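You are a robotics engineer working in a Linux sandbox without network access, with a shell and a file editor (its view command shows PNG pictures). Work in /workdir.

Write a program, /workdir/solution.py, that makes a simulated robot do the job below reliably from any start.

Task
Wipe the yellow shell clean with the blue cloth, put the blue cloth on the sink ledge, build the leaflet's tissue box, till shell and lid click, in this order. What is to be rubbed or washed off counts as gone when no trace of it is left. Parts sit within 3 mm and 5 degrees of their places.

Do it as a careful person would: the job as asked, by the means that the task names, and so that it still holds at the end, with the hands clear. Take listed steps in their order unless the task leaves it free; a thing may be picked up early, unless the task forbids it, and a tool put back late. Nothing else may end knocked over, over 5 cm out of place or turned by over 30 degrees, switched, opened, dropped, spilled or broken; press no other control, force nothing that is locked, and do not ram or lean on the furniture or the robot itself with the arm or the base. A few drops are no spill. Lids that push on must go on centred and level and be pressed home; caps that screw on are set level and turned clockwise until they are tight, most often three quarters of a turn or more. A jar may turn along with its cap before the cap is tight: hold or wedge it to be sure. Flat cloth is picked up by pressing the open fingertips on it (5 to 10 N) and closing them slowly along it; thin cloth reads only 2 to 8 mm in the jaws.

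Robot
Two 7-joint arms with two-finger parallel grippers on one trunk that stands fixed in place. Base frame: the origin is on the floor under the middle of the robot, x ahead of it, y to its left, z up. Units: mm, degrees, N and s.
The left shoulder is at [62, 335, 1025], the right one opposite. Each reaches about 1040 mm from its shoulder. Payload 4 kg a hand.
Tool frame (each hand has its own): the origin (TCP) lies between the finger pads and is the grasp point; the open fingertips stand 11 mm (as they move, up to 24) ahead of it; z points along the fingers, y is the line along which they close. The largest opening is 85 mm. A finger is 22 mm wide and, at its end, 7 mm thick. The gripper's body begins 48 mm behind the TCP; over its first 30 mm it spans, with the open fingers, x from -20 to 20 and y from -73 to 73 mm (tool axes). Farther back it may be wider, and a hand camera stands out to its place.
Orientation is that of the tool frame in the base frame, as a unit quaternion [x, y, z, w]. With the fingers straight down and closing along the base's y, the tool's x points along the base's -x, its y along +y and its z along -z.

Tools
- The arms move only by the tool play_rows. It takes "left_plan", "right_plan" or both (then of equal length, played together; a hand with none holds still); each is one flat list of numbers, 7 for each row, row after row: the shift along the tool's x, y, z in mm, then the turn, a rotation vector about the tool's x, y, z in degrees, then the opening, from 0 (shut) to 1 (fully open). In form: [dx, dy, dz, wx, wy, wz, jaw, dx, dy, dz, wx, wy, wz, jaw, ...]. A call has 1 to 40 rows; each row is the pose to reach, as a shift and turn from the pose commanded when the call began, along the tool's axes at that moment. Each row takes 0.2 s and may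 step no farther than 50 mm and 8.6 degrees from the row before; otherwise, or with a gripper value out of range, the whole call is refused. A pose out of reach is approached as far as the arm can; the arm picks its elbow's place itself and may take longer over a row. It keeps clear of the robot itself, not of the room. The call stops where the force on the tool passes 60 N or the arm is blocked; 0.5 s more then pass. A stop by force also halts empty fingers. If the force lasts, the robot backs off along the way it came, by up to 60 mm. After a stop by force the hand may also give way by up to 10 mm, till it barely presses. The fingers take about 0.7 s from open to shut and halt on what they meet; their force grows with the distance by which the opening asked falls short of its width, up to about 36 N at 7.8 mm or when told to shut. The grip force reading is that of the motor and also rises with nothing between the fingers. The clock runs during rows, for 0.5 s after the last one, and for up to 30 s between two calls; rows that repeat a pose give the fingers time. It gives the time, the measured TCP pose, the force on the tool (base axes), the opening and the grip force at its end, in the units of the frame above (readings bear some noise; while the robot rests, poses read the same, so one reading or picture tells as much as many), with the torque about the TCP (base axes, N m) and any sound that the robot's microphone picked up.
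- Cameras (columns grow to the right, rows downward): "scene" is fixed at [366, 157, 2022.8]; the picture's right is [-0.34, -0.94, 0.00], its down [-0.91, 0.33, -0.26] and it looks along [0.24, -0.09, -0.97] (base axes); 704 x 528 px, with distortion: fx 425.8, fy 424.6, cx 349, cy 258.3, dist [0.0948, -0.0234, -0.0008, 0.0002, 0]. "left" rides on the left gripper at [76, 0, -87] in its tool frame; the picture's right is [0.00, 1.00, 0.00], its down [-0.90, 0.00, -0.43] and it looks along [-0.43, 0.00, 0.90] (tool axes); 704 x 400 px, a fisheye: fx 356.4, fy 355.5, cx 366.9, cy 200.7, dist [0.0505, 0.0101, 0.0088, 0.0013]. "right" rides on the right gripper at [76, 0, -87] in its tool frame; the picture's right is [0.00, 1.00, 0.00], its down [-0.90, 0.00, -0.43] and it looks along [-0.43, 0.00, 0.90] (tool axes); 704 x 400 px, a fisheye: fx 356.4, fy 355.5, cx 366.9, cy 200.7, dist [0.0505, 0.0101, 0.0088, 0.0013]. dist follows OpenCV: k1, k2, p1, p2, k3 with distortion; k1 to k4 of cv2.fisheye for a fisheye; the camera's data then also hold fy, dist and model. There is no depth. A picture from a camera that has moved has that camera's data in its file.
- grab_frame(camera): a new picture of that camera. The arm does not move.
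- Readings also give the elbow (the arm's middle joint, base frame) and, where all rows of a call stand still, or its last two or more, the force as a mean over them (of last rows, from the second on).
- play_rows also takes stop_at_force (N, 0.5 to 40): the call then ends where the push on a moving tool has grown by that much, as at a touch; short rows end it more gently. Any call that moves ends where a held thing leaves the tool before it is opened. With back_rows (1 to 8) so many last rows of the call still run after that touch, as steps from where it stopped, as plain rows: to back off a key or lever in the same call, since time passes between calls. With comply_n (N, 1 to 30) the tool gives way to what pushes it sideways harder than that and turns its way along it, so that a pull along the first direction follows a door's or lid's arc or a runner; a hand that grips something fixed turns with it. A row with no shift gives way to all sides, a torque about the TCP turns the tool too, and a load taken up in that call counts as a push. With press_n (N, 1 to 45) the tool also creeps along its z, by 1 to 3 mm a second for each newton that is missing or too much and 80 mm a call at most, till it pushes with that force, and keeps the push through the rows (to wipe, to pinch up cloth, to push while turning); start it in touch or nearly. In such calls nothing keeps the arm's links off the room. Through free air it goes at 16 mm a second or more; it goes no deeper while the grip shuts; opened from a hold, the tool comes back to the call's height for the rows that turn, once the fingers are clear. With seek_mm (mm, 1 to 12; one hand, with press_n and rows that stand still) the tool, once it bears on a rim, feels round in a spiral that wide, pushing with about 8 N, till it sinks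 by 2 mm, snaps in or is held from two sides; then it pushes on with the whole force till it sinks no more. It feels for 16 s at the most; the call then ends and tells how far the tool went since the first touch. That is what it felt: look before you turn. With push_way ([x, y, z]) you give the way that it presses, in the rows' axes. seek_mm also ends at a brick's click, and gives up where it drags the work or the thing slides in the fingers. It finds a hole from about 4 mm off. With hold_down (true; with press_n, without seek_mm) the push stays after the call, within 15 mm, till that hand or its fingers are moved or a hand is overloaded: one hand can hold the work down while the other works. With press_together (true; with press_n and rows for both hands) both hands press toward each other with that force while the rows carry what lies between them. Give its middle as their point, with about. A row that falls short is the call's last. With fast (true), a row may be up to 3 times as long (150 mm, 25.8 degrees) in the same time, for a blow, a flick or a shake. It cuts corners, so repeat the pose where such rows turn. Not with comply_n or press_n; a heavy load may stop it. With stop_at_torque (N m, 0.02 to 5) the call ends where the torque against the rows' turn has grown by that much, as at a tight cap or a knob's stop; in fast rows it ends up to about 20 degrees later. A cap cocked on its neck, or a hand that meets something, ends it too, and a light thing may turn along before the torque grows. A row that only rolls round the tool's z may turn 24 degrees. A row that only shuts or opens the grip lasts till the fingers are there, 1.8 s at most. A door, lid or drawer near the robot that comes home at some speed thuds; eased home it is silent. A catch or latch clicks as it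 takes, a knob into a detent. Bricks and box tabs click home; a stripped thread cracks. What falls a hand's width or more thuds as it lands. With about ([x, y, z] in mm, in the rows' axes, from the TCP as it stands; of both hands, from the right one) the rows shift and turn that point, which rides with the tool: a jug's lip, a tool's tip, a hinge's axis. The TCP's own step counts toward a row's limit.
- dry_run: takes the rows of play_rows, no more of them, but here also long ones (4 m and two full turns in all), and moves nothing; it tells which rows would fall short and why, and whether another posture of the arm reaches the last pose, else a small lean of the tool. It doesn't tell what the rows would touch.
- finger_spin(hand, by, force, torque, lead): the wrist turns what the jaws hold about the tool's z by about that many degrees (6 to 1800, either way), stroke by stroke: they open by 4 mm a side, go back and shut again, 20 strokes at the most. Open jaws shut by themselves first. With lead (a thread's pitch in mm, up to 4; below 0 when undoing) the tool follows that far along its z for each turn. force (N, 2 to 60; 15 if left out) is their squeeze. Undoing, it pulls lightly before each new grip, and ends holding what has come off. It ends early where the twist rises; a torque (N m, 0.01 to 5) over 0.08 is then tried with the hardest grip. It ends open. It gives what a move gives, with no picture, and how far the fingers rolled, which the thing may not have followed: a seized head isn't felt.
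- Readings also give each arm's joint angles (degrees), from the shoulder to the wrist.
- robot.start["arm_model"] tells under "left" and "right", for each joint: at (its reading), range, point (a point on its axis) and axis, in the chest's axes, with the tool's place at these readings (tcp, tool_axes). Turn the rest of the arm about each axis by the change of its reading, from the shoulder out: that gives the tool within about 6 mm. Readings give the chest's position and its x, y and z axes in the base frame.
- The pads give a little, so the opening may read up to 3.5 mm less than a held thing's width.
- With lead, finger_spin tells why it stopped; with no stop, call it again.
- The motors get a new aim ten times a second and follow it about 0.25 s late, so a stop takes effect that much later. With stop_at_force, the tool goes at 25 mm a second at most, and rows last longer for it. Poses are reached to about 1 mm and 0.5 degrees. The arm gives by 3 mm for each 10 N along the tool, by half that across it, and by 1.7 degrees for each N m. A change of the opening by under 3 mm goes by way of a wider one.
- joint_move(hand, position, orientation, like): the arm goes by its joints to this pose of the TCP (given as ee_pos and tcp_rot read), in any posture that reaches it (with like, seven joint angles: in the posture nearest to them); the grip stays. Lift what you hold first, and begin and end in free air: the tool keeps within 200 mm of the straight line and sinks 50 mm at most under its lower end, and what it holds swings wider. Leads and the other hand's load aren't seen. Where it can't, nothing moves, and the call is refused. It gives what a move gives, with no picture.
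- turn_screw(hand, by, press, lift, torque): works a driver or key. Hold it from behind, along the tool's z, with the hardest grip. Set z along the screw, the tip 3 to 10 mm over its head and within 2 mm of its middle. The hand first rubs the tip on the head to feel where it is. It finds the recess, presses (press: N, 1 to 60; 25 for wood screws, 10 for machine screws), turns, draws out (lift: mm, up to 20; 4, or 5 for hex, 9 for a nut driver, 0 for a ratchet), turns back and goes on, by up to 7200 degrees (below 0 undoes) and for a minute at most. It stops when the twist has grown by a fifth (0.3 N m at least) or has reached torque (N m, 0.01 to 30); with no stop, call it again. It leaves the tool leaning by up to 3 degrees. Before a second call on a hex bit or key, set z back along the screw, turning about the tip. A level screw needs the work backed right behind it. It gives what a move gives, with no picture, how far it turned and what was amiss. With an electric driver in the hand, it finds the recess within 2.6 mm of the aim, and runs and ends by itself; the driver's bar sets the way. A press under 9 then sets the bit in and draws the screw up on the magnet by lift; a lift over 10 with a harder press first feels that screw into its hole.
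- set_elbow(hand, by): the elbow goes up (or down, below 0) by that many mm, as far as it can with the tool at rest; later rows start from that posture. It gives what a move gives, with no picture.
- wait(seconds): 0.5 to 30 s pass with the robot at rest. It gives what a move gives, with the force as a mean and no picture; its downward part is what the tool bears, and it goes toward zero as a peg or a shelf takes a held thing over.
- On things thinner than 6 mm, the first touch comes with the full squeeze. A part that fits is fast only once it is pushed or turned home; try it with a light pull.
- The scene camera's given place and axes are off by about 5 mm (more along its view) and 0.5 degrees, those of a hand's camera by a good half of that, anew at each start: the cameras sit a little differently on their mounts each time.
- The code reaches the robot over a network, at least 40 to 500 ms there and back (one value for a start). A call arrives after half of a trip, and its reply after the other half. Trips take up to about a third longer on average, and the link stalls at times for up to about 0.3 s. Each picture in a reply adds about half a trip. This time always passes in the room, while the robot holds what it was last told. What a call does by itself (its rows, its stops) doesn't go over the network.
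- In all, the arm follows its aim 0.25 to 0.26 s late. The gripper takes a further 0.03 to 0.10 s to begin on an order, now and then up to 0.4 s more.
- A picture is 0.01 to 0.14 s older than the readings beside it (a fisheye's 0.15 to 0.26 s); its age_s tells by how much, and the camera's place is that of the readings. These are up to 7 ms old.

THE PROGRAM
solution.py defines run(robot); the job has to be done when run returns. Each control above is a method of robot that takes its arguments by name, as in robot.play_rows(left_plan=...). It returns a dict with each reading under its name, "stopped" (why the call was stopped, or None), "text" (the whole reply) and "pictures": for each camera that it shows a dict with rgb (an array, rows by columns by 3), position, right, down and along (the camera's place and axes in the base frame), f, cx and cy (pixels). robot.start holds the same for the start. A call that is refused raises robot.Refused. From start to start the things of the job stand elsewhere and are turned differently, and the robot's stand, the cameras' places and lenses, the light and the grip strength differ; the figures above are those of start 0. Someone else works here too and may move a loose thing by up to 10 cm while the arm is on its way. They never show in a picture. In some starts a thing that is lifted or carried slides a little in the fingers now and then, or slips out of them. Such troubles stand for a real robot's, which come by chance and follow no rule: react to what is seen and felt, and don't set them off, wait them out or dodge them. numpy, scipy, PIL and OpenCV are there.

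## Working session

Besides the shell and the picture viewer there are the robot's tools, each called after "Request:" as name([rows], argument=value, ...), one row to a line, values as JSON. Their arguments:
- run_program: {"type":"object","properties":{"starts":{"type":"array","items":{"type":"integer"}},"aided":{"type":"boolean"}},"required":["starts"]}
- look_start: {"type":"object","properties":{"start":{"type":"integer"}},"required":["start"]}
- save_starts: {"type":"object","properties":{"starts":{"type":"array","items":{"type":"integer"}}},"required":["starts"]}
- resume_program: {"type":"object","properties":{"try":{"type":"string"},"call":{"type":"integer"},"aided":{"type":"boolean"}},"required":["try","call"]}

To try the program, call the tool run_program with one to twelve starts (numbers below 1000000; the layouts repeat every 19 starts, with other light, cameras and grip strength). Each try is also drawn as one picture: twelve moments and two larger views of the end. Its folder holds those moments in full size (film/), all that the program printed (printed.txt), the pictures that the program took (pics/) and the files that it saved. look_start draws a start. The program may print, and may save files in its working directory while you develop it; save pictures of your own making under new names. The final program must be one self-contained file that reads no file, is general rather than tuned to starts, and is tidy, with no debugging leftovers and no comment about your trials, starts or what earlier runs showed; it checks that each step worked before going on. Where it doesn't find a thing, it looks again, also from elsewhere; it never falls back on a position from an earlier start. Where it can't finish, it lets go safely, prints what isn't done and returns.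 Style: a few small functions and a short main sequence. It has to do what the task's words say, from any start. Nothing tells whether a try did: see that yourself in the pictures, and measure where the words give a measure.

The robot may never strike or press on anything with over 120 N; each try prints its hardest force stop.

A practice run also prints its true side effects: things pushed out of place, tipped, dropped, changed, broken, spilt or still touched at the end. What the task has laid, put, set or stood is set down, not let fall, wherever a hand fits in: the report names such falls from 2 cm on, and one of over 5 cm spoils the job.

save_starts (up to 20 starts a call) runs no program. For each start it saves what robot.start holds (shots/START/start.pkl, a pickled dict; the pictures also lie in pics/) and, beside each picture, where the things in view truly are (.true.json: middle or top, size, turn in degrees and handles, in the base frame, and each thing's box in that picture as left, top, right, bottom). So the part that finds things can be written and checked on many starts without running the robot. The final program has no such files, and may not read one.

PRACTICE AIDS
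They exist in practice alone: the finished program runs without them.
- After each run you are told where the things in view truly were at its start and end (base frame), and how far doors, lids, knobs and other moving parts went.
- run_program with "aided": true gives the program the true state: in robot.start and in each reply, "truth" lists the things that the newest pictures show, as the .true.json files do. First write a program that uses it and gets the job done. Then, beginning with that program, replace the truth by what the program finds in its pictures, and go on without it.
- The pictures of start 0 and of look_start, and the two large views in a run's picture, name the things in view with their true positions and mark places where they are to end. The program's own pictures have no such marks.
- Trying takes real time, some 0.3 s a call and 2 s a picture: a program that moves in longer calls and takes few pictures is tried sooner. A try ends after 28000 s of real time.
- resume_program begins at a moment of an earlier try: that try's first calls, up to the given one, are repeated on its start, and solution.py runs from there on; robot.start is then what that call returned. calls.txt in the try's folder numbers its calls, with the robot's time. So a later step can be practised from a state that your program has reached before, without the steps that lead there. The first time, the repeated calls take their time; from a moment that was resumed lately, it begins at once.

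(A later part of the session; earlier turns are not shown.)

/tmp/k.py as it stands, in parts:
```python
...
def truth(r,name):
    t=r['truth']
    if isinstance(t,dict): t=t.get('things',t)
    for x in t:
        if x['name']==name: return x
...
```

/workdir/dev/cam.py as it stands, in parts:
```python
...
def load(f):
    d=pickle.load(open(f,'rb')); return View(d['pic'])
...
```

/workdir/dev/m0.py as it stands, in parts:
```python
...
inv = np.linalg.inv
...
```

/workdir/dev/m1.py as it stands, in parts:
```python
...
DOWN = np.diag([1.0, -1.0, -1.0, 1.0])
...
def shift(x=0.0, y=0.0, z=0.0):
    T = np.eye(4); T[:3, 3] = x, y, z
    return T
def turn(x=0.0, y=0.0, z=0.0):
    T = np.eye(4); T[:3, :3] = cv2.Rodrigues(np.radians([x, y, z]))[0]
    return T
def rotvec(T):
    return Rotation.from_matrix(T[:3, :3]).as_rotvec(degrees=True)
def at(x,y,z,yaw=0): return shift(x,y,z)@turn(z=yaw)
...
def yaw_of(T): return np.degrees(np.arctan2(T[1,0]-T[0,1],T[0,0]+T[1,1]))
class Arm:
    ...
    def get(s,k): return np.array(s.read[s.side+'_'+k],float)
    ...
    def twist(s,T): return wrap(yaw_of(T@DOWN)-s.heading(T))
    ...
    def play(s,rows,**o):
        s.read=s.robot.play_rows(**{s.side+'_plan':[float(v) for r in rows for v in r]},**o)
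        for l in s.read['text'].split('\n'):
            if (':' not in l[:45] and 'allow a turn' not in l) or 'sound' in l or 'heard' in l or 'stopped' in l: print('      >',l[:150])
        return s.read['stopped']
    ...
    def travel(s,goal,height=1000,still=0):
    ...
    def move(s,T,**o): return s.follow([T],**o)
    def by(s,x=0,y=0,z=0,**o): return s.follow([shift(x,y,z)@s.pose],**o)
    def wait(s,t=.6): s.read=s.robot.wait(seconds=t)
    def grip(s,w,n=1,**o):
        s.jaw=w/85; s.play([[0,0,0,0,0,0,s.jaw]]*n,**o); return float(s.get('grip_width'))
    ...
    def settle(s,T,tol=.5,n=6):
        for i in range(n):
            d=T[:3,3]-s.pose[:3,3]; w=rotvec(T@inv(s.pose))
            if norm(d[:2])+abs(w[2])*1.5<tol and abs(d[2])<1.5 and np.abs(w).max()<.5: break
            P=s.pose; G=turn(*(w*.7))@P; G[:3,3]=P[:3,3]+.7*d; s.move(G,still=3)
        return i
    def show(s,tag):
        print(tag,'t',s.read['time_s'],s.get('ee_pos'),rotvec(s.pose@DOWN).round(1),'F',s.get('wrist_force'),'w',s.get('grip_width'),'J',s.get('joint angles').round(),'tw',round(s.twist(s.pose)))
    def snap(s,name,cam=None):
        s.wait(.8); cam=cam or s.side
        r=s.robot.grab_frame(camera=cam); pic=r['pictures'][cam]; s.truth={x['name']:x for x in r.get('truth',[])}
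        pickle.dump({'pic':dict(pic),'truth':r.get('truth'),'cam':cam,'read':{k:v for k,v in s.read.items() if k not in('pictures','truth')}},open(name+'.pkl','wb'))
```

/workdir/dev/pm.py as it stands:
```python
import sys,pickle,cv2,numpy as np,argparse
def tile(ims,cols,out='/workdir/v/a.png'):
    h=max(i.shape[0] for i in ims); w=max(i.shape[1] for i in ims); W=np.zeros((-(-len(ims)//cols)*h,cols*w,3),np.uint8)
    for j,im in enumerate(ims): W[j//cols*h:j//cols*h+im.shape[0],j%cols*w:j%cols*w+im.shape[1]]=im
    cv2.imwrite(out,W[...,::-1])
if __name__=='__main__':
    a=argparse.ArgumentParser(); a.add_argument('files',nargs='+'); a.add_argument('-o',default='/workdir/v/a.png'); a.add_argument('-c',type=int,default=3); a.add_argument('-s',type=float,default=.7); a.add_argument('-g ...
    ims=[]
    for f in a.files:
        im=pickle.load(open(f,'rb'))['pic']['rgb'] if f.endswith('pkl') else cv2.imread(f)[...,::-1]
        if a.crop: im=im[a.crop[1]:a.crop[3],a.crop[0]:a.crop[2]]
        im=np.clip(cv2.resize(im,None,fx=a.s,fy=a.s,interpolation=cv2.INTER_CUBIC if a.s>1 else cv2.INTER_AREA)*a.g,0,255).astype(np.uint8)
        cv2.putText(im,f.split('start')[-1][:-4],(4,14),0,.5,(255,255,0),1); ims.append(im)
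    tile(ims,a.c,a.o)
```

View /workdir/v/a.png

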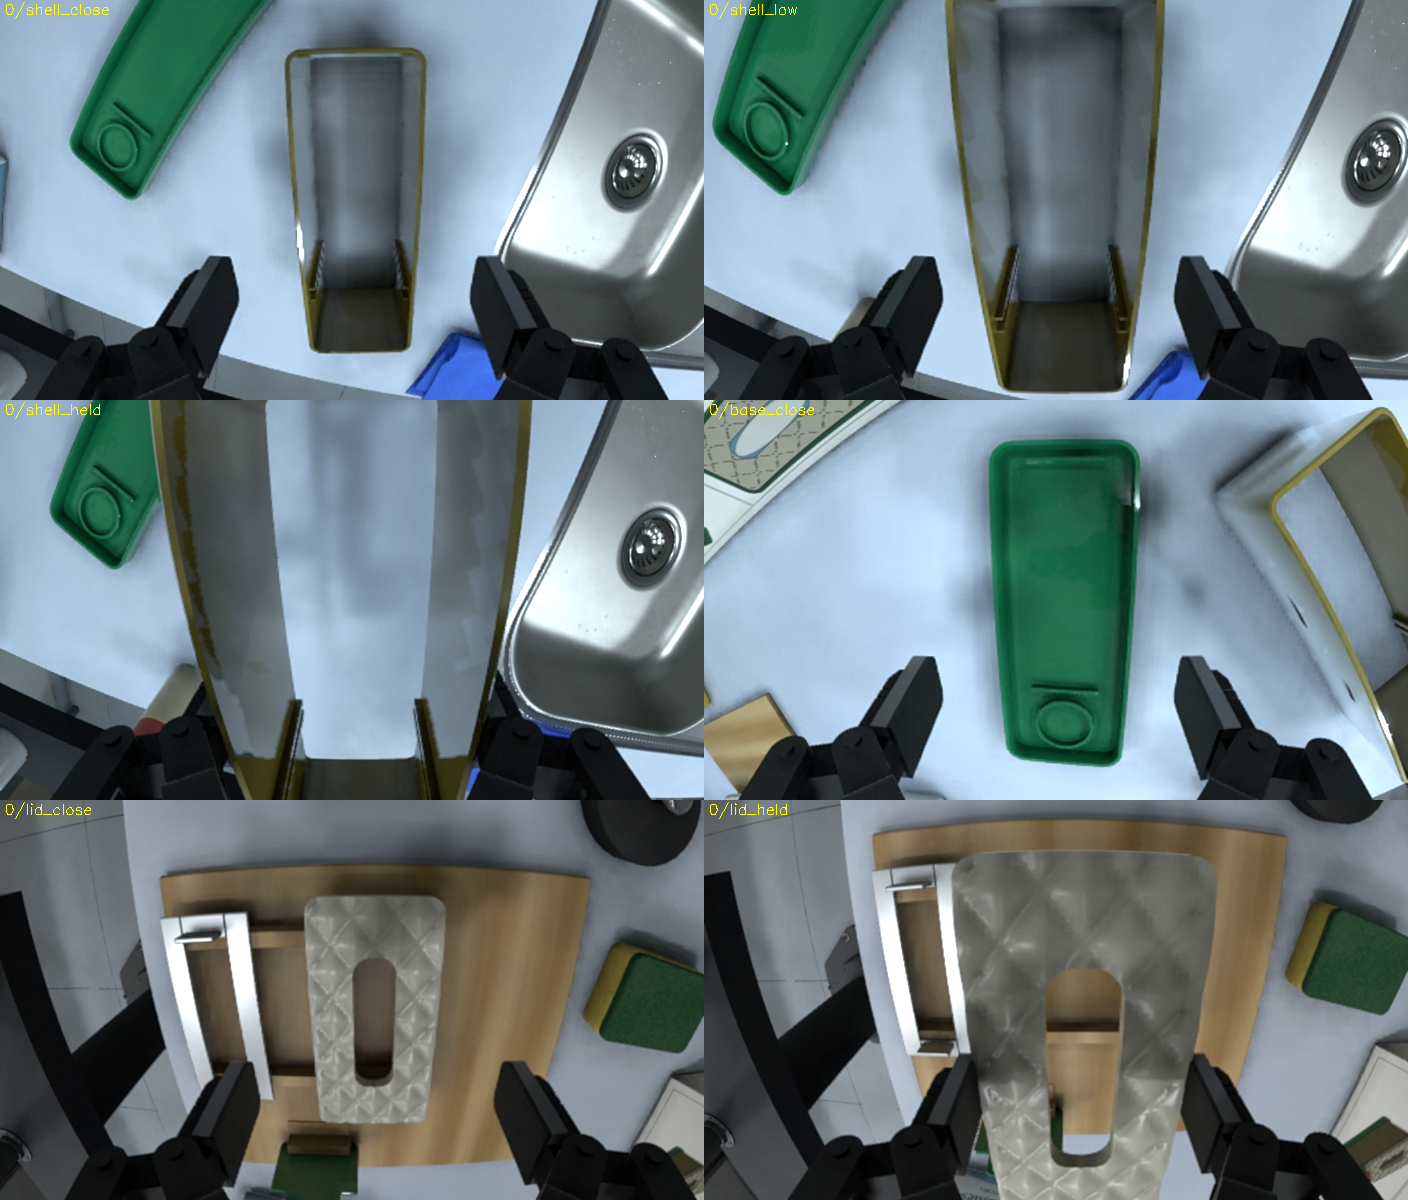

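```bash
cd /workdir/dev; python pm.py ../runs/002_start0/leaf.pkl -c 1 -s 2.2 -g 1.1; R=../runs/007_start9; python pm.py $R/hell2.pkl $R/hell4.pkl $R/ider0.pkl $R/ider1.pkl $R/\ pot4.pkl ../runs/010_start0/divider_held.pkl -c 2 -s 1 -g 1.3 -o /workdir/v/b.png; cat ../shots/0/pics/*scene.true.json | head -c 3000
```

```text
{"time_s": 0.0, "things": [{"name": "blue cloth", "centre": [544.0, -503.0, 856.0], "corners": [[602.0, -403.0, 863.0], [495.0, -390.0, 851.0], [489.0, -604.0, 859.0], [590.0, -607.0, 853.0]], "top_z": 873.0, "own_corners": [[495.0, -390.0, 851.0], [497.0, -408.0, 860.0], [511.0, -393.0, 857.0], [509.0, -398.0, 855.0]], "lies_open": 0.27, "box": [511, 205, 590, 259]}, {"name": "yellow shell", "centre": [713.0, -266.0, 889.0], "size": [200.0, 72.0, 78.0], "yaw": -162.0, "tilt": 0, "foot_top_z": [850.0, 928.0], "box": [419, 164, 490, 239]}, {"name": "sink ledge", "top": [537.0, -535.0, 850.0], "size": [370.0, 100.0], "yaw": -90.0}, {"name": "green box base", "centre": [759.0, -96.0, 859.0], "size": [209.0, 81.0, 18.0], "yaw": 157.0, "tilt": 0, "foot_top_z": [850.0, 868.0], "box": [375, 176, 405, 246]}, {"name": "slim tissue pack", "centre": [676.0, 114.0, 876.0], "size": [136.0, 57.0, 52.0], "yaw": -15.0, "tilt": 0, "foot_top_z": [850.0, 902.0], "box": [319, 234, 343, 285]}, {"name": "steel press frame", "centre": [550.0, 381.0, 880.0], "size": [132.0, 56.0, 17.0], "yaw": -89.0, "tilt": 0, "foot_top_z": [872.0, 889.0], "box": [224, 317, 278, 355]}, {"name": "green divider", "centre": [607.0, 255.0, 894.0], "size": [3.0, 65.0, 70.0], "yaw": -89.0, "tilt": 0, "foot_top_z": [859.0, 929.0], "box": [284, 286, 294, 311]}, {"name": "toothpick pot", "centre": [555.0, -155.0, 897.0], "size": [34.0, 34.0, 94.0], "yaw": -89.0, "tilt": 0, "foot_top_z": [850.0, 944.0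], "box": [429, 255, 448, 275]}, {"name": "quilted lid", "centre": [648.0, 383.0, 879.0], "size": [150.0, 72.0, 14.0], "yaw": -89.0, "tilt": 0, "foot_top_z": [872.0, 886.0], "box": [209, 279, 270, 323]}, {"name": "pine parts board", "centre": [650.0, 348.0, 861.0], "size": [250.0, 270.0, 23.0], "yaw": -89.0, "tilt": 0, "foot_top_z": [850.0, 873.0], "box": [196, 239, 313, 361]}]}
```

View /workdir/v/a.png

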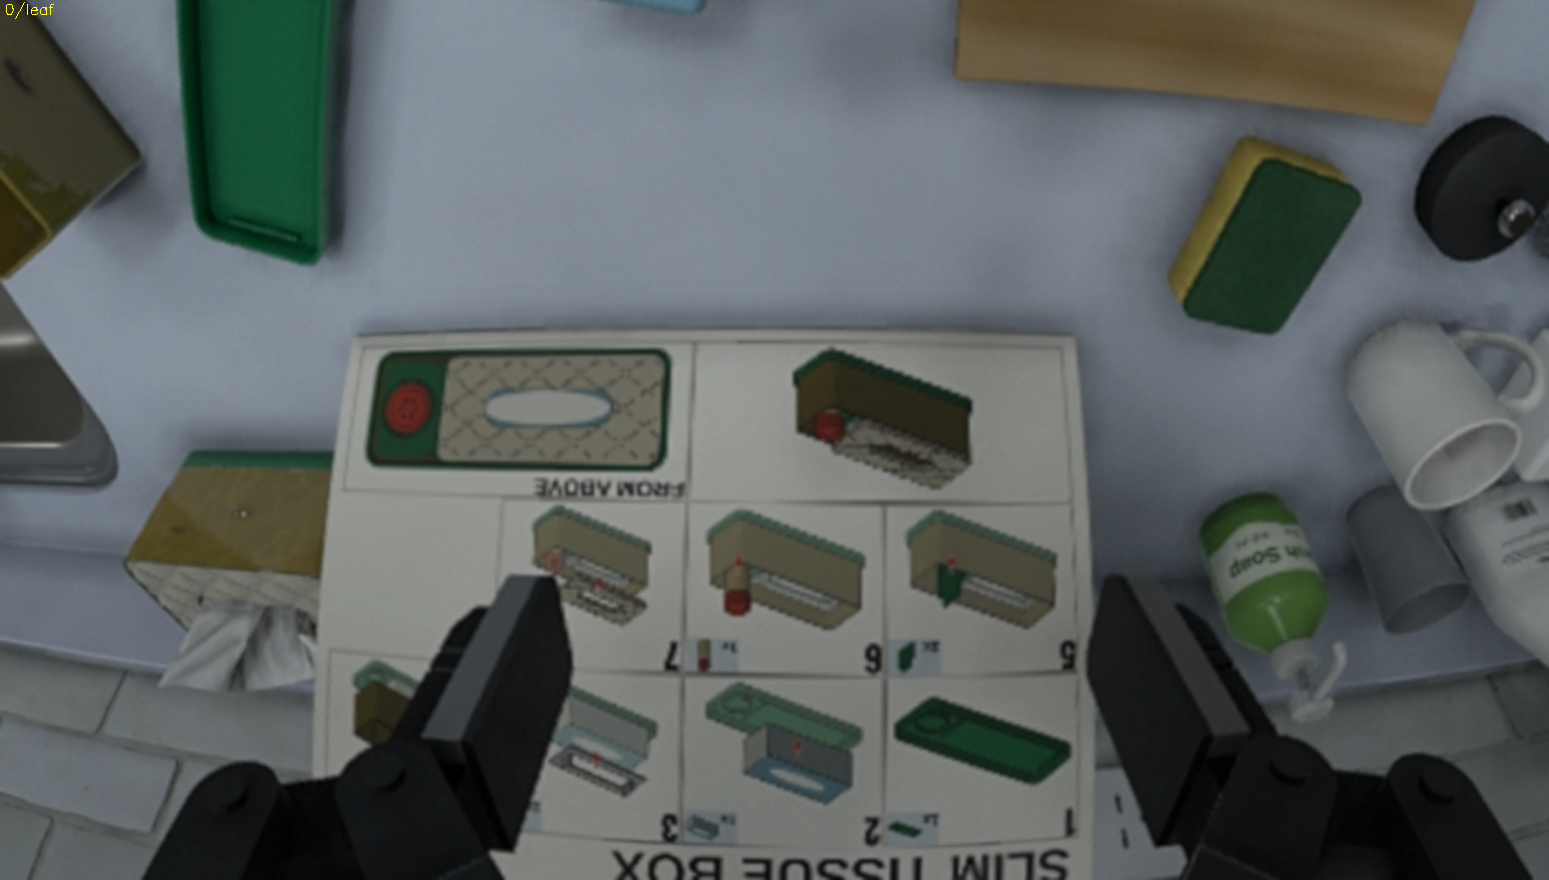

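View /workdir/v/b.png

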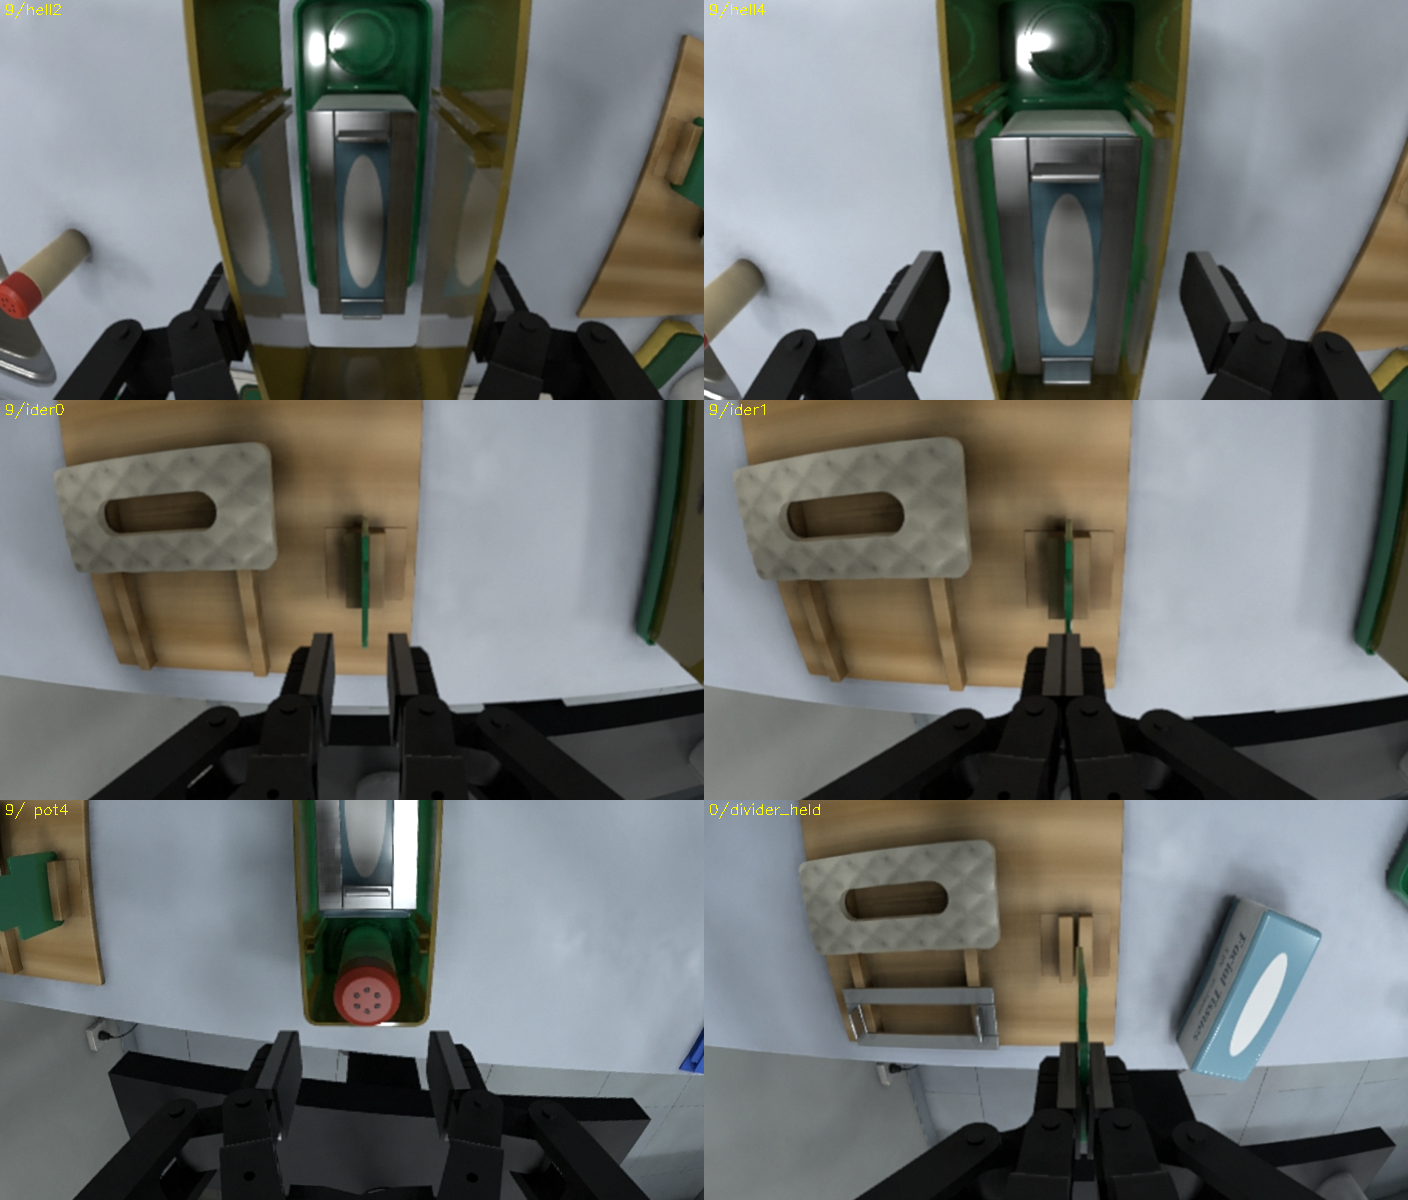

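```bash
cd /workdir/dev; python -c "
import numpy as np; print(np.load('../runs/003_start9/base.npy').round(2))"; sed -n 120,130p ../runs/007_start9/calls.txt | cut -c1-200; grep -n REL ../runs/007_start9/printed.txt | cut -c1-200
cat > e10.py <<'EOF'
def run(robot):
    L,R=Arm(robot,'left'),Arm(robot,'right'); A=L
    T={x['name']:x for x in robot.grab_frame(camera='scene')['truth']}
    def pose(n):
        c=T[n]; return at(c['centre'][0],c['centre'][1],c['foot_top_z'][0],c['yaw'])
    B=pose('green box base'); print(T['green box base'])
    def rel(n,tag):
        A.snap(tag); T.update(A.truth); c=T[n]
        print('  REL',tag,(inv(B)@np.r_[c['centre'],1])[:3].round(1),c['yaw'],c['tilt'],c['foot_top_z'],'base',T['green box base']['centre'],T['green box base']['yaw'])
    def pick(n,g,op):
        for k in range(4):
            G=min((pose(n)@turn(z=f)@g for f in (0,180)),key=lambda G:abs(A.twist(G)))
            A.travel(shift(z=50)@G,1040); A.grip(op); A.move(G,step=10,still=2); A.settle(G); A.grip(0)
            A.by(z=30,step=8); A.by(z=70); A.snap('held'); T.update(A.truth); c=T[n]
            print('held',A.get('grip_width'),(inv(A.pose)@np.r_[c['centre'],1])[:3].round(1),c['tilt'])
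            if A.get('grip_width')>1: return
    def tryit(H,hover,low,offs):
        for o in offs:
            G=shift(*H[:3,3])@turn(z=yaw_of(B))@at(o[0],o[1],0,o[2])@turn(z=-yaw_of(B))@shift(*-H[:3,3])@H
            A.move(shift(z=hover)@G,step=10,still=2); A.settle(shift(z=hover)@G,.4)
            st=A.move(shift(z=low)@G,step=3,stop_at_force=4); A.wait()
            print(' off',o,'z %.1f'%(A.pose[2,3]-H[2,3]),'stop' if st else '',(B[:3,:3].T@A.get('wrist_force')).round(1),(B[:3,:3].T@(A.pose[:3,3]-H[:3,3])).round(1))
            if o is not offs[-1]: A.move(shift(z=hover)@G,step=6)
    g=shift(z=72)@turn(z=90)@DOWN
    pick('green divider',g,20)
    H=min((B@at(51.5,0,6,f)@g for f in (0,180)),key=lambda G:abs(A.twist(G)))
    A.travel(shift(z=90)@H,1050); rel('green divider','d0')
    tryit(H,88,55,[(0,0,0),(1.5,0,0),(-1.5,0,0),(3,0,0),(-3,0,0),(0,1.5,0),(0,-1.5,0),(0,0,0)])
    rel('green divider','d1')
    st=A.move(shift(z=-4)@H,step=3,stop_at_force=4); A.wait(); A.show('down %.1f'%(A.pose[2,3]-H[2,3])); rel('green divider','d2')
    A.grip(12); A.by(z=80,step=15); rel('green divider','d3')
    g=shift(z=22)@DOWN
    pick('quilted lid',g,85)
    H=min((B@at(-25,0,77,f)@g for f in (0,180)),key=lambda G:abs(A.twist(G)))
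    A.travel(shift(z=25)@H,1020); rel('quilted lid','l0')
    tryit(H,14,-4,[(0,3,0),(0,-3,0),(-3,0,0),(3,0,0),(0,1.5,0),(0,-1.5,0),(-1.5,0,0),(1.5,0,0),(0,0,0)])
    rel('quilted lid','l1')
    for f in (6,10,16,24):
        A.play([[0,0,0,0,0,0,0]]*6,press_n=f); A.show('  press %d %.1f'%(f,A.pose[2,3]-H[2,3]))
    A.grip(85); A.by(z=60,step=15); rel('quilted lid','l2')
EOF
cat m1.py e10.py > ../solution.py
```

```text
[ 5.1009e+02  1.0156e+02 -1.7354e+02  2.0838e+02  8.0620e+01  1.3420e+01
  1.6710e+01  1.8900e+00  1.9200e+00  2.0000e-02  9.0000e-02 -9.0000e-01
  1.0000e-02 -5.4000e-01 -6.7500e+00  2.8000e-01]
120 177.0 s play_rows
121 178.8 s play_rows
122 180.4 s play_rows
123 181.6 s wait
124 181.7 s grab_frame
125 183.2 s play_rows
126 190.6 s joint_move
127 192.0 s play_rows
128 193.4 s play_rows
129 194.6 s wait
130 194.7 s grab_frame
4:   REL slim tissue pack [-23.2  -0.2  58. ] 180.0 0 [882.0, 934.0] base [511.0, 101.0, 859.0] -173.0
10:   REL slim tissue pack [-24.3  -1.   32. ] 180.0 0 [856.0, 908.0] base [511.0, 101.0, 859.0] -173.0
11:   REL slim tissue pack [-24.3  -1.   32. ] 180.0 0 [856.0, 908.0] base [511.0, 101.0, 859.0] -173.0
15:   REL steel press frame [-25.2   0.1  84. ] 0.0 0 [925.0, 943.0] base [511.0, 101.0, 859.0] -173.0
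21:   REL steel press frame [-23.2  -0.2  68. ] 0.0 1 [909.0, 927.0] base [511.0, 101.0, 859.0] -173.0
22:   REL steel press frame [-23.2  -0.2  66. ] 0.0 0 [908.0, 925.0] base [511.0, 101.0, 859.0] -173.0
26:   REL yellow shell [  0.   0. 121.] 0.0 0 [932.0, 1011.0] base [511.0, 101.0, 859.0] -173.0
34:   REL yellow shell [ 0. -0. 45.] 0.0 0 [856.0, 935.0] base [510.0, 101.0, 859.0] -173.0
39:   REL yellow shell [ 0. -0. 45.] 0.0 0 [856.0, 934.0] base [510.0, 102.0, 859.0] -173.0
44:   REL green divider [  12.9 -264.5   44. ] 83.0 0 [859.0, 929.0] base [510.0, 102.0, 859.0] -173.0
51:   REL green divider [  12.9 -264.5   44. ] 83.0 0 [859.0, 929.0] base [510.0, 102.0, 859.0] -173.0
52:   REL green divider [  12.9 -264.5   44. ] 83.0 0 [859.0, 929.0] base [510.0, 102.0, 859.0] -173.0
56:   REL toothpick pot [ 76.5  -0.3 138. ] 180.0 0 [941.0, 1035.0] base [510.0, 102.0, 859.0] -173.0
63:   REL toothpick pot [75.5 -0.2 53. ] 181.0 0 [856.0, 950.0] base [510.0, 102.0, 859.0] -173.0
64:   REL toothpick pot [75.7  0.8 53. ] 181.0 0 [856.0, 950.0] base [510.0, 102.0, 859.0] -173.0
69:   REL quilted lid [ -55.2 -384.1   26. ] 87.0 7 [864.0, 888.0] base [510.0, 102.0, 859.0] -173.0
76:   REL quilted lid [ -55.2 -384.1   26. ] 87.0 7 [864.0, 888.0] base [510.0, 102.0, 859.0] -173.0
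81:   REL quilted lid [ -46.8 -388.2   26. ] 88.0 7 [864.0, 888.0] base [512.0, 99.0, 859.0] -174.0
```

Request:
resume_program(try="007_start9", call=126, aided=true)

```text
start 9: the program ran to its end; ended at 510 s after 222 calls; force stops 0; side effects: none; picture: runs/011_start9/film.png
truly, at the start (base frame, mm): blue cloth middle [394.0, -403.0, 856.0], its own corners [[345.0, -290.0, 851.0], [347.0, -308.0, 860.0], [361.0, -293.0, 857.0], [359.0, -298.0, 855.0]], 27% lying open; yellow shell middle [493.0, -109.0, 889.0], turned -75.0 degrees; sink ledge top [387.0, -435.0, 850.0], turned -90.0 degrees; green box base middle [511.0, 101.0, 859.0], turned -173.0 degrees; slim tissue pack middle [457.0, 253.0, 876.0], turned 76.0 degrees; steel press frame middle [410.0, 490.0, 880.0], turned -90.0 degrees; green divider middle [465.0, 363.0, 894.0], turned -90.0 degrees; toothpick pot middle [623.0, -159.0, 897.0], turned -17.0 degrees; quilted lid middle [508.0, 490.0, 879.0], turned -90.0 degrees
truly, at the end (base frame, mm): blue cloth middle [394.0, -403.0, 856.0], its own corners [[345.0, -290.0, 851.0], [347.0, -308.0, 860.0], [361.0, -293.0, 857.0], [359.0, -298.0, 855.0]], 27% lying open; yellow shell middle [511.0, 102.0, 895.0], turned -173.0 degrees; sink ledge top [387.0, -435.0, 850.0], turned -90.0 degrees; green box base middle [511.0, 102.0, 859.0], turned -173.0 degrees; slim tissue pack middle [534.0, 106.0, 882.0], turned 7.0 degrees; steel press frame middle [536.0, 105.0, 916.0], turned -173.0 degrees; green divider middle [459.0, 95.0, 891.0], turned -173.0 degrees; toothpick pot middle [623.0, -159.0, 897.0], turned -17.0 degrees; quilted lid middle [536.0, 105.0, 935.0], turned -173.0 degrees; tissue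 box leaflet middle [850.0, 194.0, 983.0], turned -89.0 degrees; pine parts board middle [510.0, 455.0, 861.0], turned -90.0 degrees; sponge middle [705.0, 495.0, 866.0]
truly, parts that move: left top drawer slides from 0 (shut) to 400 (open) mm: 0 at the start, 0 to 0 on the way, 0 at the end
 7.7]
      > stopped in row 5 (left hand): the force on the tool changed by as much as was asked; the commanded pose now lies on the row's line, as far along as th
 off (0, -3, 0) z 7.7 stop [ 0.6 -0.5  0.2] [-1.1 -3.9  7.7]
      > stopped in row 6 (left hand): the force on the tool changed by as much as was asked; the commanded pose now lies on the row's line, as far along as th
 off (-3, 0, 0) z 3.3 stop [ 0.2 -0.8  0.4] [-2.3  0.9  3.3]
      > stopped in row 6 (left hand): the force on the tool changed by as much as was asked; the commanded pose now lies on the row's line, as far along as th
 off (3, 0, 0) z 1.7 stop [-0.9  0.1 -0.2] [3.3 0.3 1.7]
      > stopped in row 6 (left hand): the force on the tool changed by as much as was asked; the commanded pose now lies on the row's line, as far along as th
 off (0, 1.5, 0) z 3.1 stop [-2.8 -1.5  0.1] [-0.9  0.3  3.1]
      > stopped in row 7 (left hand): the force on the tool changed by as much as was asked; the commanded pose now lies on the row's line, as far along as th
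 off (0, -1.5, 0) z 3.2 stop [-1.3  1.4 -0.6] [ 1.1 -1.   3.2]
      > stopped in row 6 (left hand): the force on the tool changed by as much as was asked; the commanded pose now lies on the row's line, as far along as th
 off (-1.5, 0, 0) z 2.8 stop [ 0.1 -0.4 -0.5] [-1.2 -1.1  2.8]
      > stopped in row 6 (left hand): the force on the tool changed by as much as was asked; the commanded pose now lies on the row's line, as far along as th
 off (1.5, 0, 0) z 2.9 stop [ 0.9 -1.8  0.4] [0.6 0.6 2.9]
      > stopped in row 6 (left hand): the force on the tool changed by as much as was asked; the commanded pose now lies on the row's line, as far along as th
 off (0, 0, 0) z 3.2 stop [ 0.1 -1.6 -0.3] [-0.5  0.4  3.2]
  REL l1 [-25.2   0.1  87. ] -173.0 0 [929.0, 944.0] base [511.0, 102.0, 859.0] -173.0
  press 6 2.8 t 500.1 [535.6 104.7 951.8] [-0.1 -0.2  6.7] F [-0.3  1.3  4.7] w 71.8 J [ 24.  34.  -2.  78.   1.  68. -33.] tw 32
  press 10 2.7 t 501.9 [535.9 104.5 951.7] [-0.1 -0.5  6.8] F [-1.2  0.5 10. ] w 71.8 J [ 24.  34.  -2.  78.   1.  68. -33.] tw 32
      > heard: snap
  press 16 1.6 t 503.7 [536.  104.9 950.6] [ 0.  -0.5  6.8] F [-3.3  2.2 16.2] w 71.8 J [ 24.  34.  -2.  78.   1.  68. -33.] tw 32
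      > heard: pop
  press 24 1.3 t 505.5 [536.2 104.8 950.3] [-0.1 -0.9  6.7] F [-2.1  1.6 24. ] w 71.8 J [ 24.  33.  -2.  78.   2.  67. -33.] tw 32
  REL l2 [-26.2   0.2  85. ] -173.0 0 [928.0, 942.0] base [511.0, 102.0, 859.0] -173.0
```

```bash
cd /workdir/dev; grep -v "stopped in row" ../runs/011_start9/printed.txt | cut -c1-190; R=../runs/011_start9; python pm.py $R/d0.pkl $R/d1.pkl $R/d3.pkl $R/l0.pkl $R/l1.pkl $R/l2.pkl -c 2 -s 1 -g 1.3
```

```text
{'name': 'green box base', 'centre': [510.0, 102.0, 859.0], 'size': [209.0, 81.0, 18.0], 'yaw': -173.0, 'tilt': 0, 'foot_top_z': [850.0, 868.0]}
held 2.8 [-0.6  0.2 37.3] 0
SHORT 4 t 213.2 [ 456.    98.1 1016.4] [  0.1   0.1 -83.1] F [ 0.6 -0.4  0.3] w 2.8 J [ 16.  24. -21.  84.   8.  74.  45.] tw -53
  REL d0 [ 54.   -3.6 130. ] -173.0 0 [945.0, 1015.0] base [510.0, 102.0, 859.0] -173.0
 off (0, 0, 0) z 56.0  [1.7 1.5 0.8] [-0.5  0.6 56. ]
 off (1.5, 0, 0) z 54.7  [-1.3 -0.6 -0.2] [ 1.4 -0.2 54.7]
 off (-1.5, 0, 0) z 70.3 stop [-0.6 -0.5  0.2] [-2.8 -0.1 70.3]
 off (3, 0, 0) z 55.8  [-0.3 -1.2 -0.5] [ 2.5 -0.3 55.8]
 off (-3, 0, 0) z 70.5 stop [-0.3  0.1  0.3] [-2.6  0.1 70.5]
 off (0, 1.5, 0) z 70.4 stop [ 0.4 -1.6  0.3] [-0.4  1.4 70.4]
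 off (0, -1.5, 0) z 67.5 stop [2.1 0.5 0.3] [ 0.  -0.7 67.5]
 off (0, 0, 0) z 54.1  [ 0.6 -0.2  0.2] [ 0.9  0.9 54.1]
  REL d1 [52.3 -0.4 95. ] -173.0 0 [910.0, 980.0] base [509.0, 103.0, 859.0] -173.0
down 1.2 t 326.3 [459.3  95.  929.2] [ -0.1  -0.1 -83. ] F [-1.5  0.4  0.4] w 2.8 J [ 17.  29. -20.  93.  11.  60.  43.] tw -53
  REL d2 [51.4 -0.3 42. ] -173.0 0 [857.0, 927.0] base [510.0, 103.0, 859.0] -173.0
  REL d3 [48.4  0.1 41. ] -173.0 0 [856.0, 926.0] base [514.0, 103.0, 859.0] -173.0
SHORT 6 t 338.8 [503.  491.8 946.3] [ 0.3  0.1 90.3] F [ 0.5 -0.3 -0.2] w 12.1 J [ -6.  28.  21.  90. -10.  64. -61.] tw 70
held 0.0 [ -0.2  -0.1 115.9] 0
SHORT 52 t 357.3 [506.8 490.5 995.8] [ 0.4  0.1 90.3] F [-0.9 -1.2  0.9] w 0.0 J [ -6.  26.  22.  84.  -9.  72. -62.] tw 71
held 71.8 [-0.5  0.1 15.4] 0
  REL l0 [-27.2   0.3 108. ] -172.0 0 [951.0, 965.0] base [514.0, 103.0, 859.0] -173.0
 off (0, 3, 0) z 7.7 stop [-0.2 -0.1  0.7] [-0.6  3.3  7.7]
 off (0, -3, 0) z 7.7 stop [ 0.6 -0.5  0.2] [-1.1 -3.9  7.7]
 off (-3, 0, 0) z 3.3 stop [ 0.2 -0.8  0.4] [-2.3  0.9  3.3]
 off (3, 0, 0) z 1.7 stop [-0.9  0.1 -0.2] [3.3 0.3 1.7]
 off (0, 1.5, 0) z 3.1 stop [-2.8 -1.5  0.1] [-0.9  0.3  3.1]
 off (0, -1.5, 0) z 3.2 stop [-1.3  1.4 -0.6] [ 1.1 -1.   3.2]
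 off (-1.5, 0, 0) z 2.8 stop [ 0.1 -0.4 -0.5] [-1.2 -1.1  2.8]
 off (1.5, 0, 0) z 2.9 stop [ 0.9 -1.8  0.4] [0.6 0.6 2.9]
 off (0, 0, 0) z 3.2 stop [ 0.1 -1.6 -0.3] [-0.5  0.4  3.2]
  REL l1 [-25.2   0.1  87. ] -173.0 0 [929.0, 944.0] base [511.0, 102.0, 859.0] -173.0
  press 6 2.8 t 500.1 [535.6 104.7 951.8] [-0.1 -0.2  6.7] F [-0.3  1.3  4.7] w 71.8 J [ 24.  34.  -2.  78.   1.  68. -33.] tw 32
  press 10 2.7 t 501.9 [535.9 104.5 951.7] [-0.1 -0.5  6.8] F [-1.2  0.5 10. ] w 71.8 J [ 24.  34.  -2.  78.   1.  68. -33.] tw 32
      > heard: snap
  press 16 1.6 t 503.7 [536.  104.9 950.6] [ 0.  -0.5  6.8] F [-3.3  2.2 16.2] w 71.8 J [ 24.  34.  -2.  78.   1.  68. -33.] tw 32
      > heard: pop
  press 24 1.3 t 505.5 [536.2 104.8 950.3] [-0.1 -0.9  6.7] F [-2.1  1.6 24. ] w 71.8 J [ 24.  33.  -2.  78.   2.  67. -33.] tw 32
  REL l2 [-26.2   0.2  85. ] -173.0 0 [928.0, 942.0] base [511.0, 102.0, 859.0] -173.0
```

View /workdir/v/a.png

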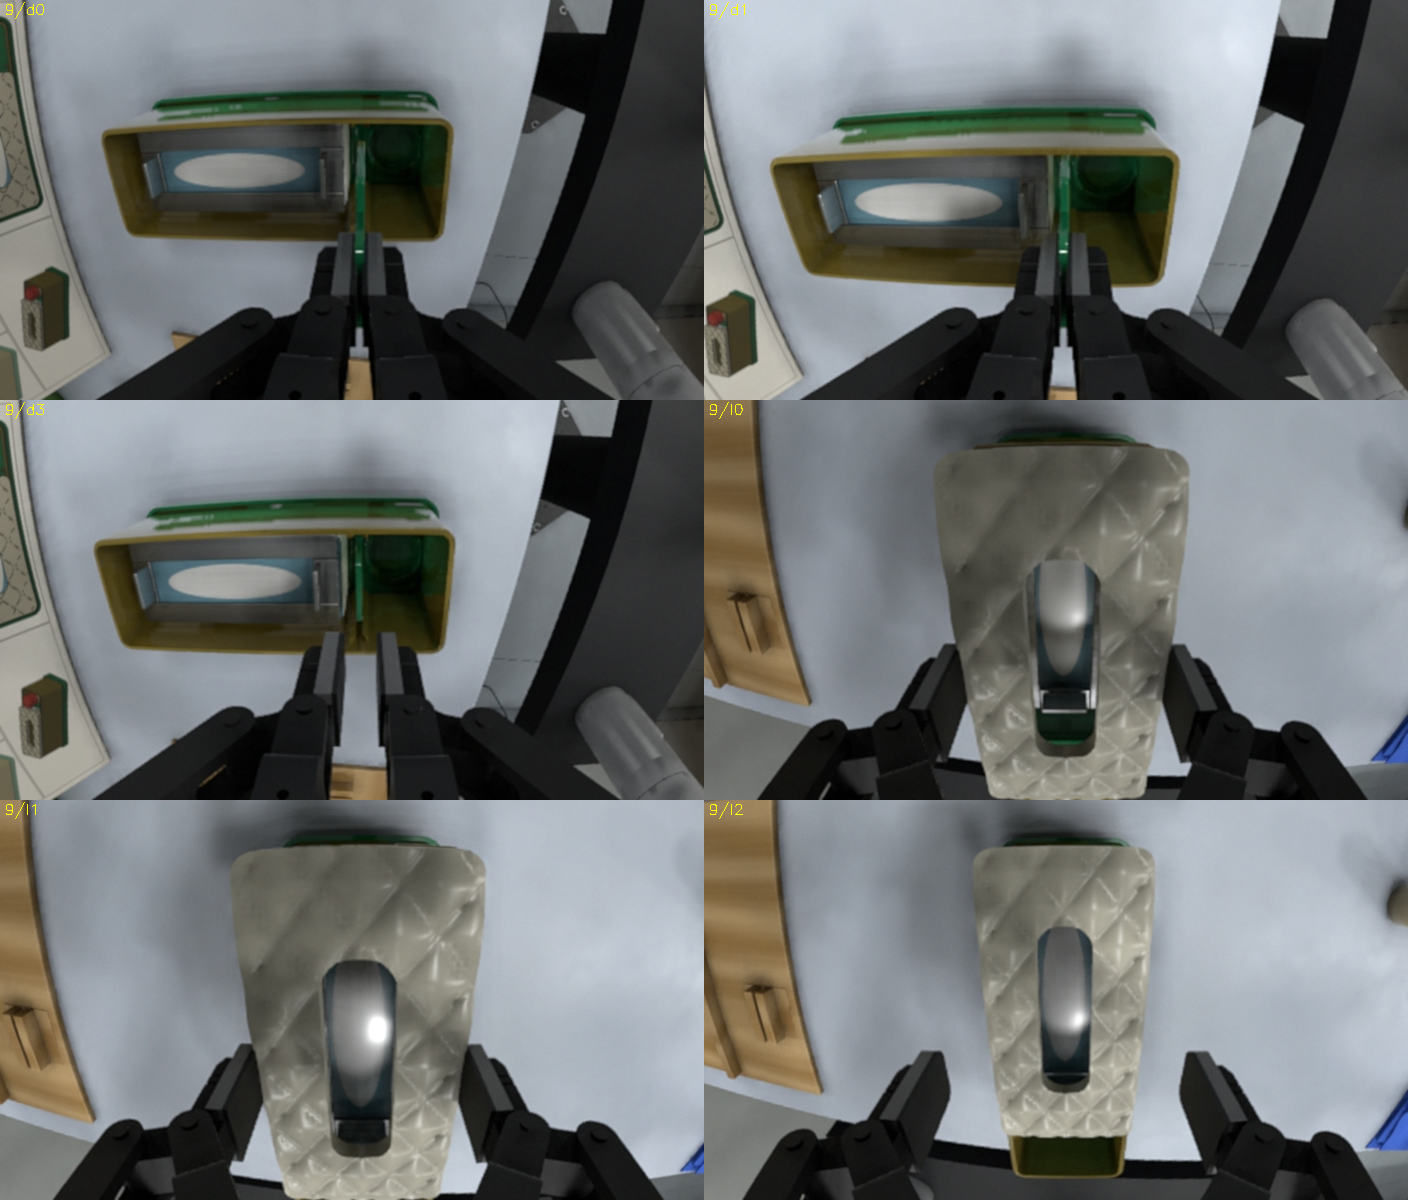

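```bash
cd /workdir/dev; tail -14 ../runs/011_start9/calls.txt | cut -c1-120
sed -i "s/if (':' not in l\[:45\] and 'allow a turn' not in l) or 'sound' in l or 'heard' in l or 'stopped' in l: print('      >',l\[:150\])/if 'heard' in l: print('      >',l[:150])/" m1.py
cat > e11.py <<'EOF'
def run(robot):
    A=Arm(robot,'left'); A.jaw=0
    def rel(tag):
        A.snap(tag); print('  ',tag,A.get('ee_pos'),A.get('wrist_force'),A.get('moment'),[(n[-5:],A.truth[n]['centre'],A.truth[n]['foot_top_z'],A.truth[n]['tilt']) for n in ('green box base','yellow shell','quilted lid') if n in A.truth])
    def press(fs):
        for f in fs:
            A.play([[0,0,0,0,0,0,0]]*5,press_n=f); print('press',f,A.get('ee_pos'),rotvec(A.pose@DOWN).round(1),A.get('wrist_force'),A.get('moment'))
            if 'heard' in A.read['text']: return
    def pull():
        A.by(z=4,step=2); A.by(z=8,step=2); rel('pulled'); A.by(z=-20,step=2,stop_at_force=3); rel('back')
    rel('start'); press((8,10,12,14,16,18)); print(A.read['text'][-600:]); A.wait(2); print(A.read['text'][-200:]); pull()
    press((12,16,20,24,28,32)); pull()
    press((12,16,20,24,28,32)); pull()
EOF
cat m1.py e11.py > ../solution.py
```

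```text
335 492.3 s play_rows
336 493.7 s play_rows
337 495.6 s play_rows
338 496.8 s wait
339 498.1 s wait
340 498.2 s grab_frame
341 500.1 s play_rows
342 501.9 s play_rows
343 503.7 s play_rows
344 505.5 s play_rows
345 507.1 s play_rows
346 508.7 s play_rows
347 510.1 s wait
348 510.2 s grab_frame
```

Request:
resume_program(try="011_start9", call=340, aided=true)

```text
start 9: the program ran to its end; ended at 553 s after 42 calls; force stops 0; side effects: slim shell is still touched; slim lid is still touched; picture: runs/012_start9/film.png
truly, at the start (base frame, mm): blue cloth middle [394.0, -403.0, 856.0], its own corners [[345.0, -290.0, 851.0], [347.0, -308.0, 860.0], [361.0, -293.0, 857.0], [359.0, -298.0, 855.0]], 27% lying open; yellow shell middle [493.0, -109.0, 889.0], turned -75.0 degrees; sink ledge top [387.0, -435.0, 850.0], turned -90.0 degrees; green box base middle [511.0, 101.0, 859.0], turned -173.0 degrees; slim tissue pack middle [457.0, 253.0, 876.0], turned 76.0 degrees; steel press frame middle [410.0, 490.0, 880.0], turned -90.0 degrees; green divider middle [465.0, 363.0, 894.0], turned -90.0 degrees; toothpick pot middle [623.0, -159.0, 897.0], turned -17.0 degrees; quilted lid middle [508.0, 490.0, 879.0], turned -90.0 degrees
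truly, at the end (base frame, mm): blue cloth middle [394.0, -403.0, 856.0], its own corners [[345.0, -290.0, 851.0], [347.0, -308.0, 860.0], [361.0, -293.0, 857.0], [359.0, -298.0, 855.0]], 27% lying open; yellow shell middle [510.0, 104.0, 896.0], turned -174.0 degrees; sink ledge top [387.0, -435.0, 850.0], turned -90.0 degrees; green box base middle [509.0, 104.0, 860.0], turned -174.0 degrees; slim tissue pack middle [534.0, 106.0, 883.0], turned 6.0 degrees; steel press frame middle [537.0, 105.0, 917.0], turned -174.0 degrees; green divider middle [458.0, 99.0, 892.0], turned -174.0 degrees; toothpick pot middle [623.0, -159.0, 897.0], turned -17.0 degrees; quilted lid middle [531.0, 106.0, 936.0], turned -174.0 degrees; tissue box leaflet middle [850.0, 194.0, 983.0], turned -89.0 degrees; pine parts board middle [510.0, 455.0, 861.0], turned -90.0 degrees; sponge middle [705.0, 495.0, 866.0]
truly, parts that move: left top drawer slides from 0 (shut) to 400 (open) mm: 0 at the start, 0 to 0 on the way, 0 at the end
]
right_elbow: [71.1, -338.9, 1445.7]
chest position: [-0.2, -0.1, 1024.7]
chest axes: [[1.0, 0.0, 0.0003], [0.0, 1.0, 0.0], [-0.0003, 0.0, 1.0]]
   pulled [533.4 105.  932.4] [ 0.   0.2 -3.8] [ 0.02 -0.04  0.05] [(' base', [509.0, 102.0, 860.0], [851.0, 869.0], 0), ('shell', [509.0, 102.0, 896.0], [857.0, 935.0], 0), ('d lid', [530.0, 105.0, 936.0], [929.0, 943.0], 0)]
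   back [533.6 104.9 931.8] [-0.2  0.  -2.9] [ 0.07 -0.06  0.02] [(' base', [509.0, 102.0, 859.0], [850.0, 868.0], 0), ('shell', [509.0, 102.0, 895.0], [856.0, 934.0], 0), ('d lid', [530.0, 105.0, 935.0], [928.0, 942.0], 0)]
press 12 [533.7 104.8 931.8] [-0.3 -0.7  6.1] [-2.   1.4  7.1] [0.14 0.16 0.01]
press 16 [533.7 104.8 931.7] [-0.3 -0.7  6.1] [-3.5  2.5 11.7] [ 0.15  0.2  -0.02]
press 20 [533.8 104.8 931.7] [-0.3 -0.7  6.1] [-5.5  1.8 15.2] [ 0.18  0.23 -0.03]
press 24 [533.8 104.7 931.7] [-0.3 -0.9  6.1] [-5.   2.9 19.5] [ 0.23  0.23 -0.06]
press 28 [533.9 104.7 931.6] [-0.3 -1.1  6.1] [-7.4  3.2 24.9] [ 0.27  0.2  -0.01]
      > heard: snap
press 32 [534.2 104.6 931. ] [-0.3 -1.3  6.2] [-7.9  5.3 25.9] [0.27 0.12 0.  ]
   pulled [534.3 104.6 931.1] [-2.2 -0.1  7.7] [ 0.15 -0.14  0.04] [(' base', [510.0, 102.0, 859.0], [850.0, 868.0], 0), ('shell', [510.0, 102.0, 895.0], [856.0, 934.0], 0), ('d lid', [531.0, 104.0, 935.0], [928.0, 942.0], 0)]
   back [533.9 106.  931.5] [ 0.5 -0.7 -3.2] [ 0.04 -0.15 -0.04] [(' base', [509.0, 103.0, 860.0], [850.0, 869.0], 0), ('shell', [509.0, 103.0, 896.0], [856.0, 935.0], 0), ('d lid', [530.0, 106.0, 936.0], [928.0, 943.0], 0)]
press 12 [533.7 105.7 931.1] [-0.5 -1.4  6.3] [-3.1  1.   8.5] [ 0.19 -0.04  0.02]
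press 16 [533.7 105.7 931.1] [-0.5 -1.4  6.3] [-4.   2.4 12.4] [ 0.18 -0.02  0.04]
press 20 [533.8 105.7 931.1] [-0.5 -1.4  6.3] [-5.5  2.2 14.9] [0.19 0.06 0.  ]
press 24 [533.9 105.6 931. ] [-0.5 -1.4  6.2] [-6.6  2.9 20.1] [0.26 0.12 0.04]
press 28 [534.  105.6 931. ] [-0.5 -1.4  6.2] [-7.8  3.8 22.9] [0.31 0.16 0.02]
press 32 [534.3 105.6 930.3] [-0.5 -1.6  6.2] [-8.3  4.7 26.5] [0.26 0.12 0.05]
   pulled [534.5 105.6 930.3] [-3.   0.6  8.2] [ 0.15 -0.2   0.04] [(' base', [510.0, 103.0, 859.0], [850.0, 868.0], 0), ('shell', [510.0, 103.0, 895.0], [856.0, 934.0], 0), ('d lid', [531.0, 105.0, 935.0], [928.0, 942.0], 0)]
   back [534.6 106.3 930.9] [-0.6  0.5 -1.4] [-0.02 -0.2  -0.06] [(' base', [509.0, 104.0, 860.0], [850.0, 870.0], 1), ('shell', [510.0, 104.0, 896.0], [856.0, 936.0], 1), ('d lid', [531.0, 106.0, 936.0], [928.0, 944.0], 1)]
```

```bash
cd /workdir/dev; cut -c1-230 ../runs/012_start9/printed.txt | head -24; python - <<'EOF'
import cv2,glob
fs=sorted(glob.glob('/workdir/runs/012_start9/film/*')); print(fs)
EOF
```

```text
   start [533.3 105.4 931.7] [-0.8 -0.8 -3.7] [ 0.04  0.02 -0.01] [(' base', [509.0, 103.0, 859.0], [850.0, 868.0], 0), ('shell', [509.0, 103.0, 895.0], [856.0, 934.0], 0), ('d lid', [530.0, 105.0, 935.0], [928.0, 942.0], 0)]
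press 8 [533.3 105.3 931.7] [-0.3 -0.7  6.2] [-1.4  1.9  4.5] [0.09 0.09 0.02]
press 10 [533.3 105.3 931.7] [-0.3 -0.7  6.2] [-1.6  1.6  6. ] [0.09 0.12 0.01]
press 12 [533.3 105.3 931.7] [-0.3 -0.7  6.2] [-2.9  1.1  7. ] [0.15 0.15 0.05]
press 14 [533.4 105.3 931.7] [-0.3 -0.7  6.1] [-2.4  1.9  9.6] [0.12 0.17 0.01]
press 16 [533.4 105.3 931.6] [-0.3 -0.7  6.1] [-2.8  2.1 12.2] [0.17 0.22 0.01]
press 18 [533.5 105.2 931.6] [-0.3 -0.7  6.1] [-4.1  2.  14.2] [0.16 0.24 0.01]
ft_joint angles: [23.8, 34.1, -2.5, 80.9, 1.6, 64.3, -32.7]
left_elbow: [280.1, 238.8, 1370.8]
right_ee_pos: [379.6, -380.1, 1100.3]
right_tcp_rot: [1.0, -0.001, -0.001, 0.001]
right_wrist_force: [1.2, 0.7, -0.2]
right_mean force: [0.3, 0.06, 0.19]
right_moment: [-0.01, -0.02, -0.04]
right_grip_width: 85.3
right_finger_force: 0.1
right_joint angles: [-17.2, 1.9, -8.5, 94.6, 0.4, 83.6, 8.5]
right_elbow: [71.1, -338.9, 1445.7]
left joints allow a turn about the tool's z of: [250.0, -190.0]
chest position: [-0.2, -0.1, 1024.7]
chest axes: [[1.0, 0.0, 0.0003], [0.0, 1.0, 0.0], [-0.0003, 0.0, 1.0]]
t_joint angles: [-17.2, 1.9, -8.5, 94.6, 0.4, 83.6, 8.5]
right_elbow: [71.1, -338.9, 1445.7]
chest position: [-0.2, -0.1, 1024.7]
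['/workdir/runs/012_start9/film/00_183s.png', '/workdir/runs/012_start9/film/01_204s.png', '/workdir/runs/012_start9/film/02_228s.png', '/workdir/runs/012_start9/film/03_253s.png', '/workdir/runs/012_start9/film/04_282s.png', '/workdir/runs/012_start9/film/05_313s.png', '/workdir/runs/012_start9/film/06_331s.png', '/workdir/runs/012_start9/film/07_367s.png', '/workdir/runs/012_start9/film/08_408s.png', '/workdir/runs/012_start9/film/09_454s.png', '/workdir/runs/012_start9/film/10_505s.png', '/workdir/runs/012_start9/film/11_553s.png']
```

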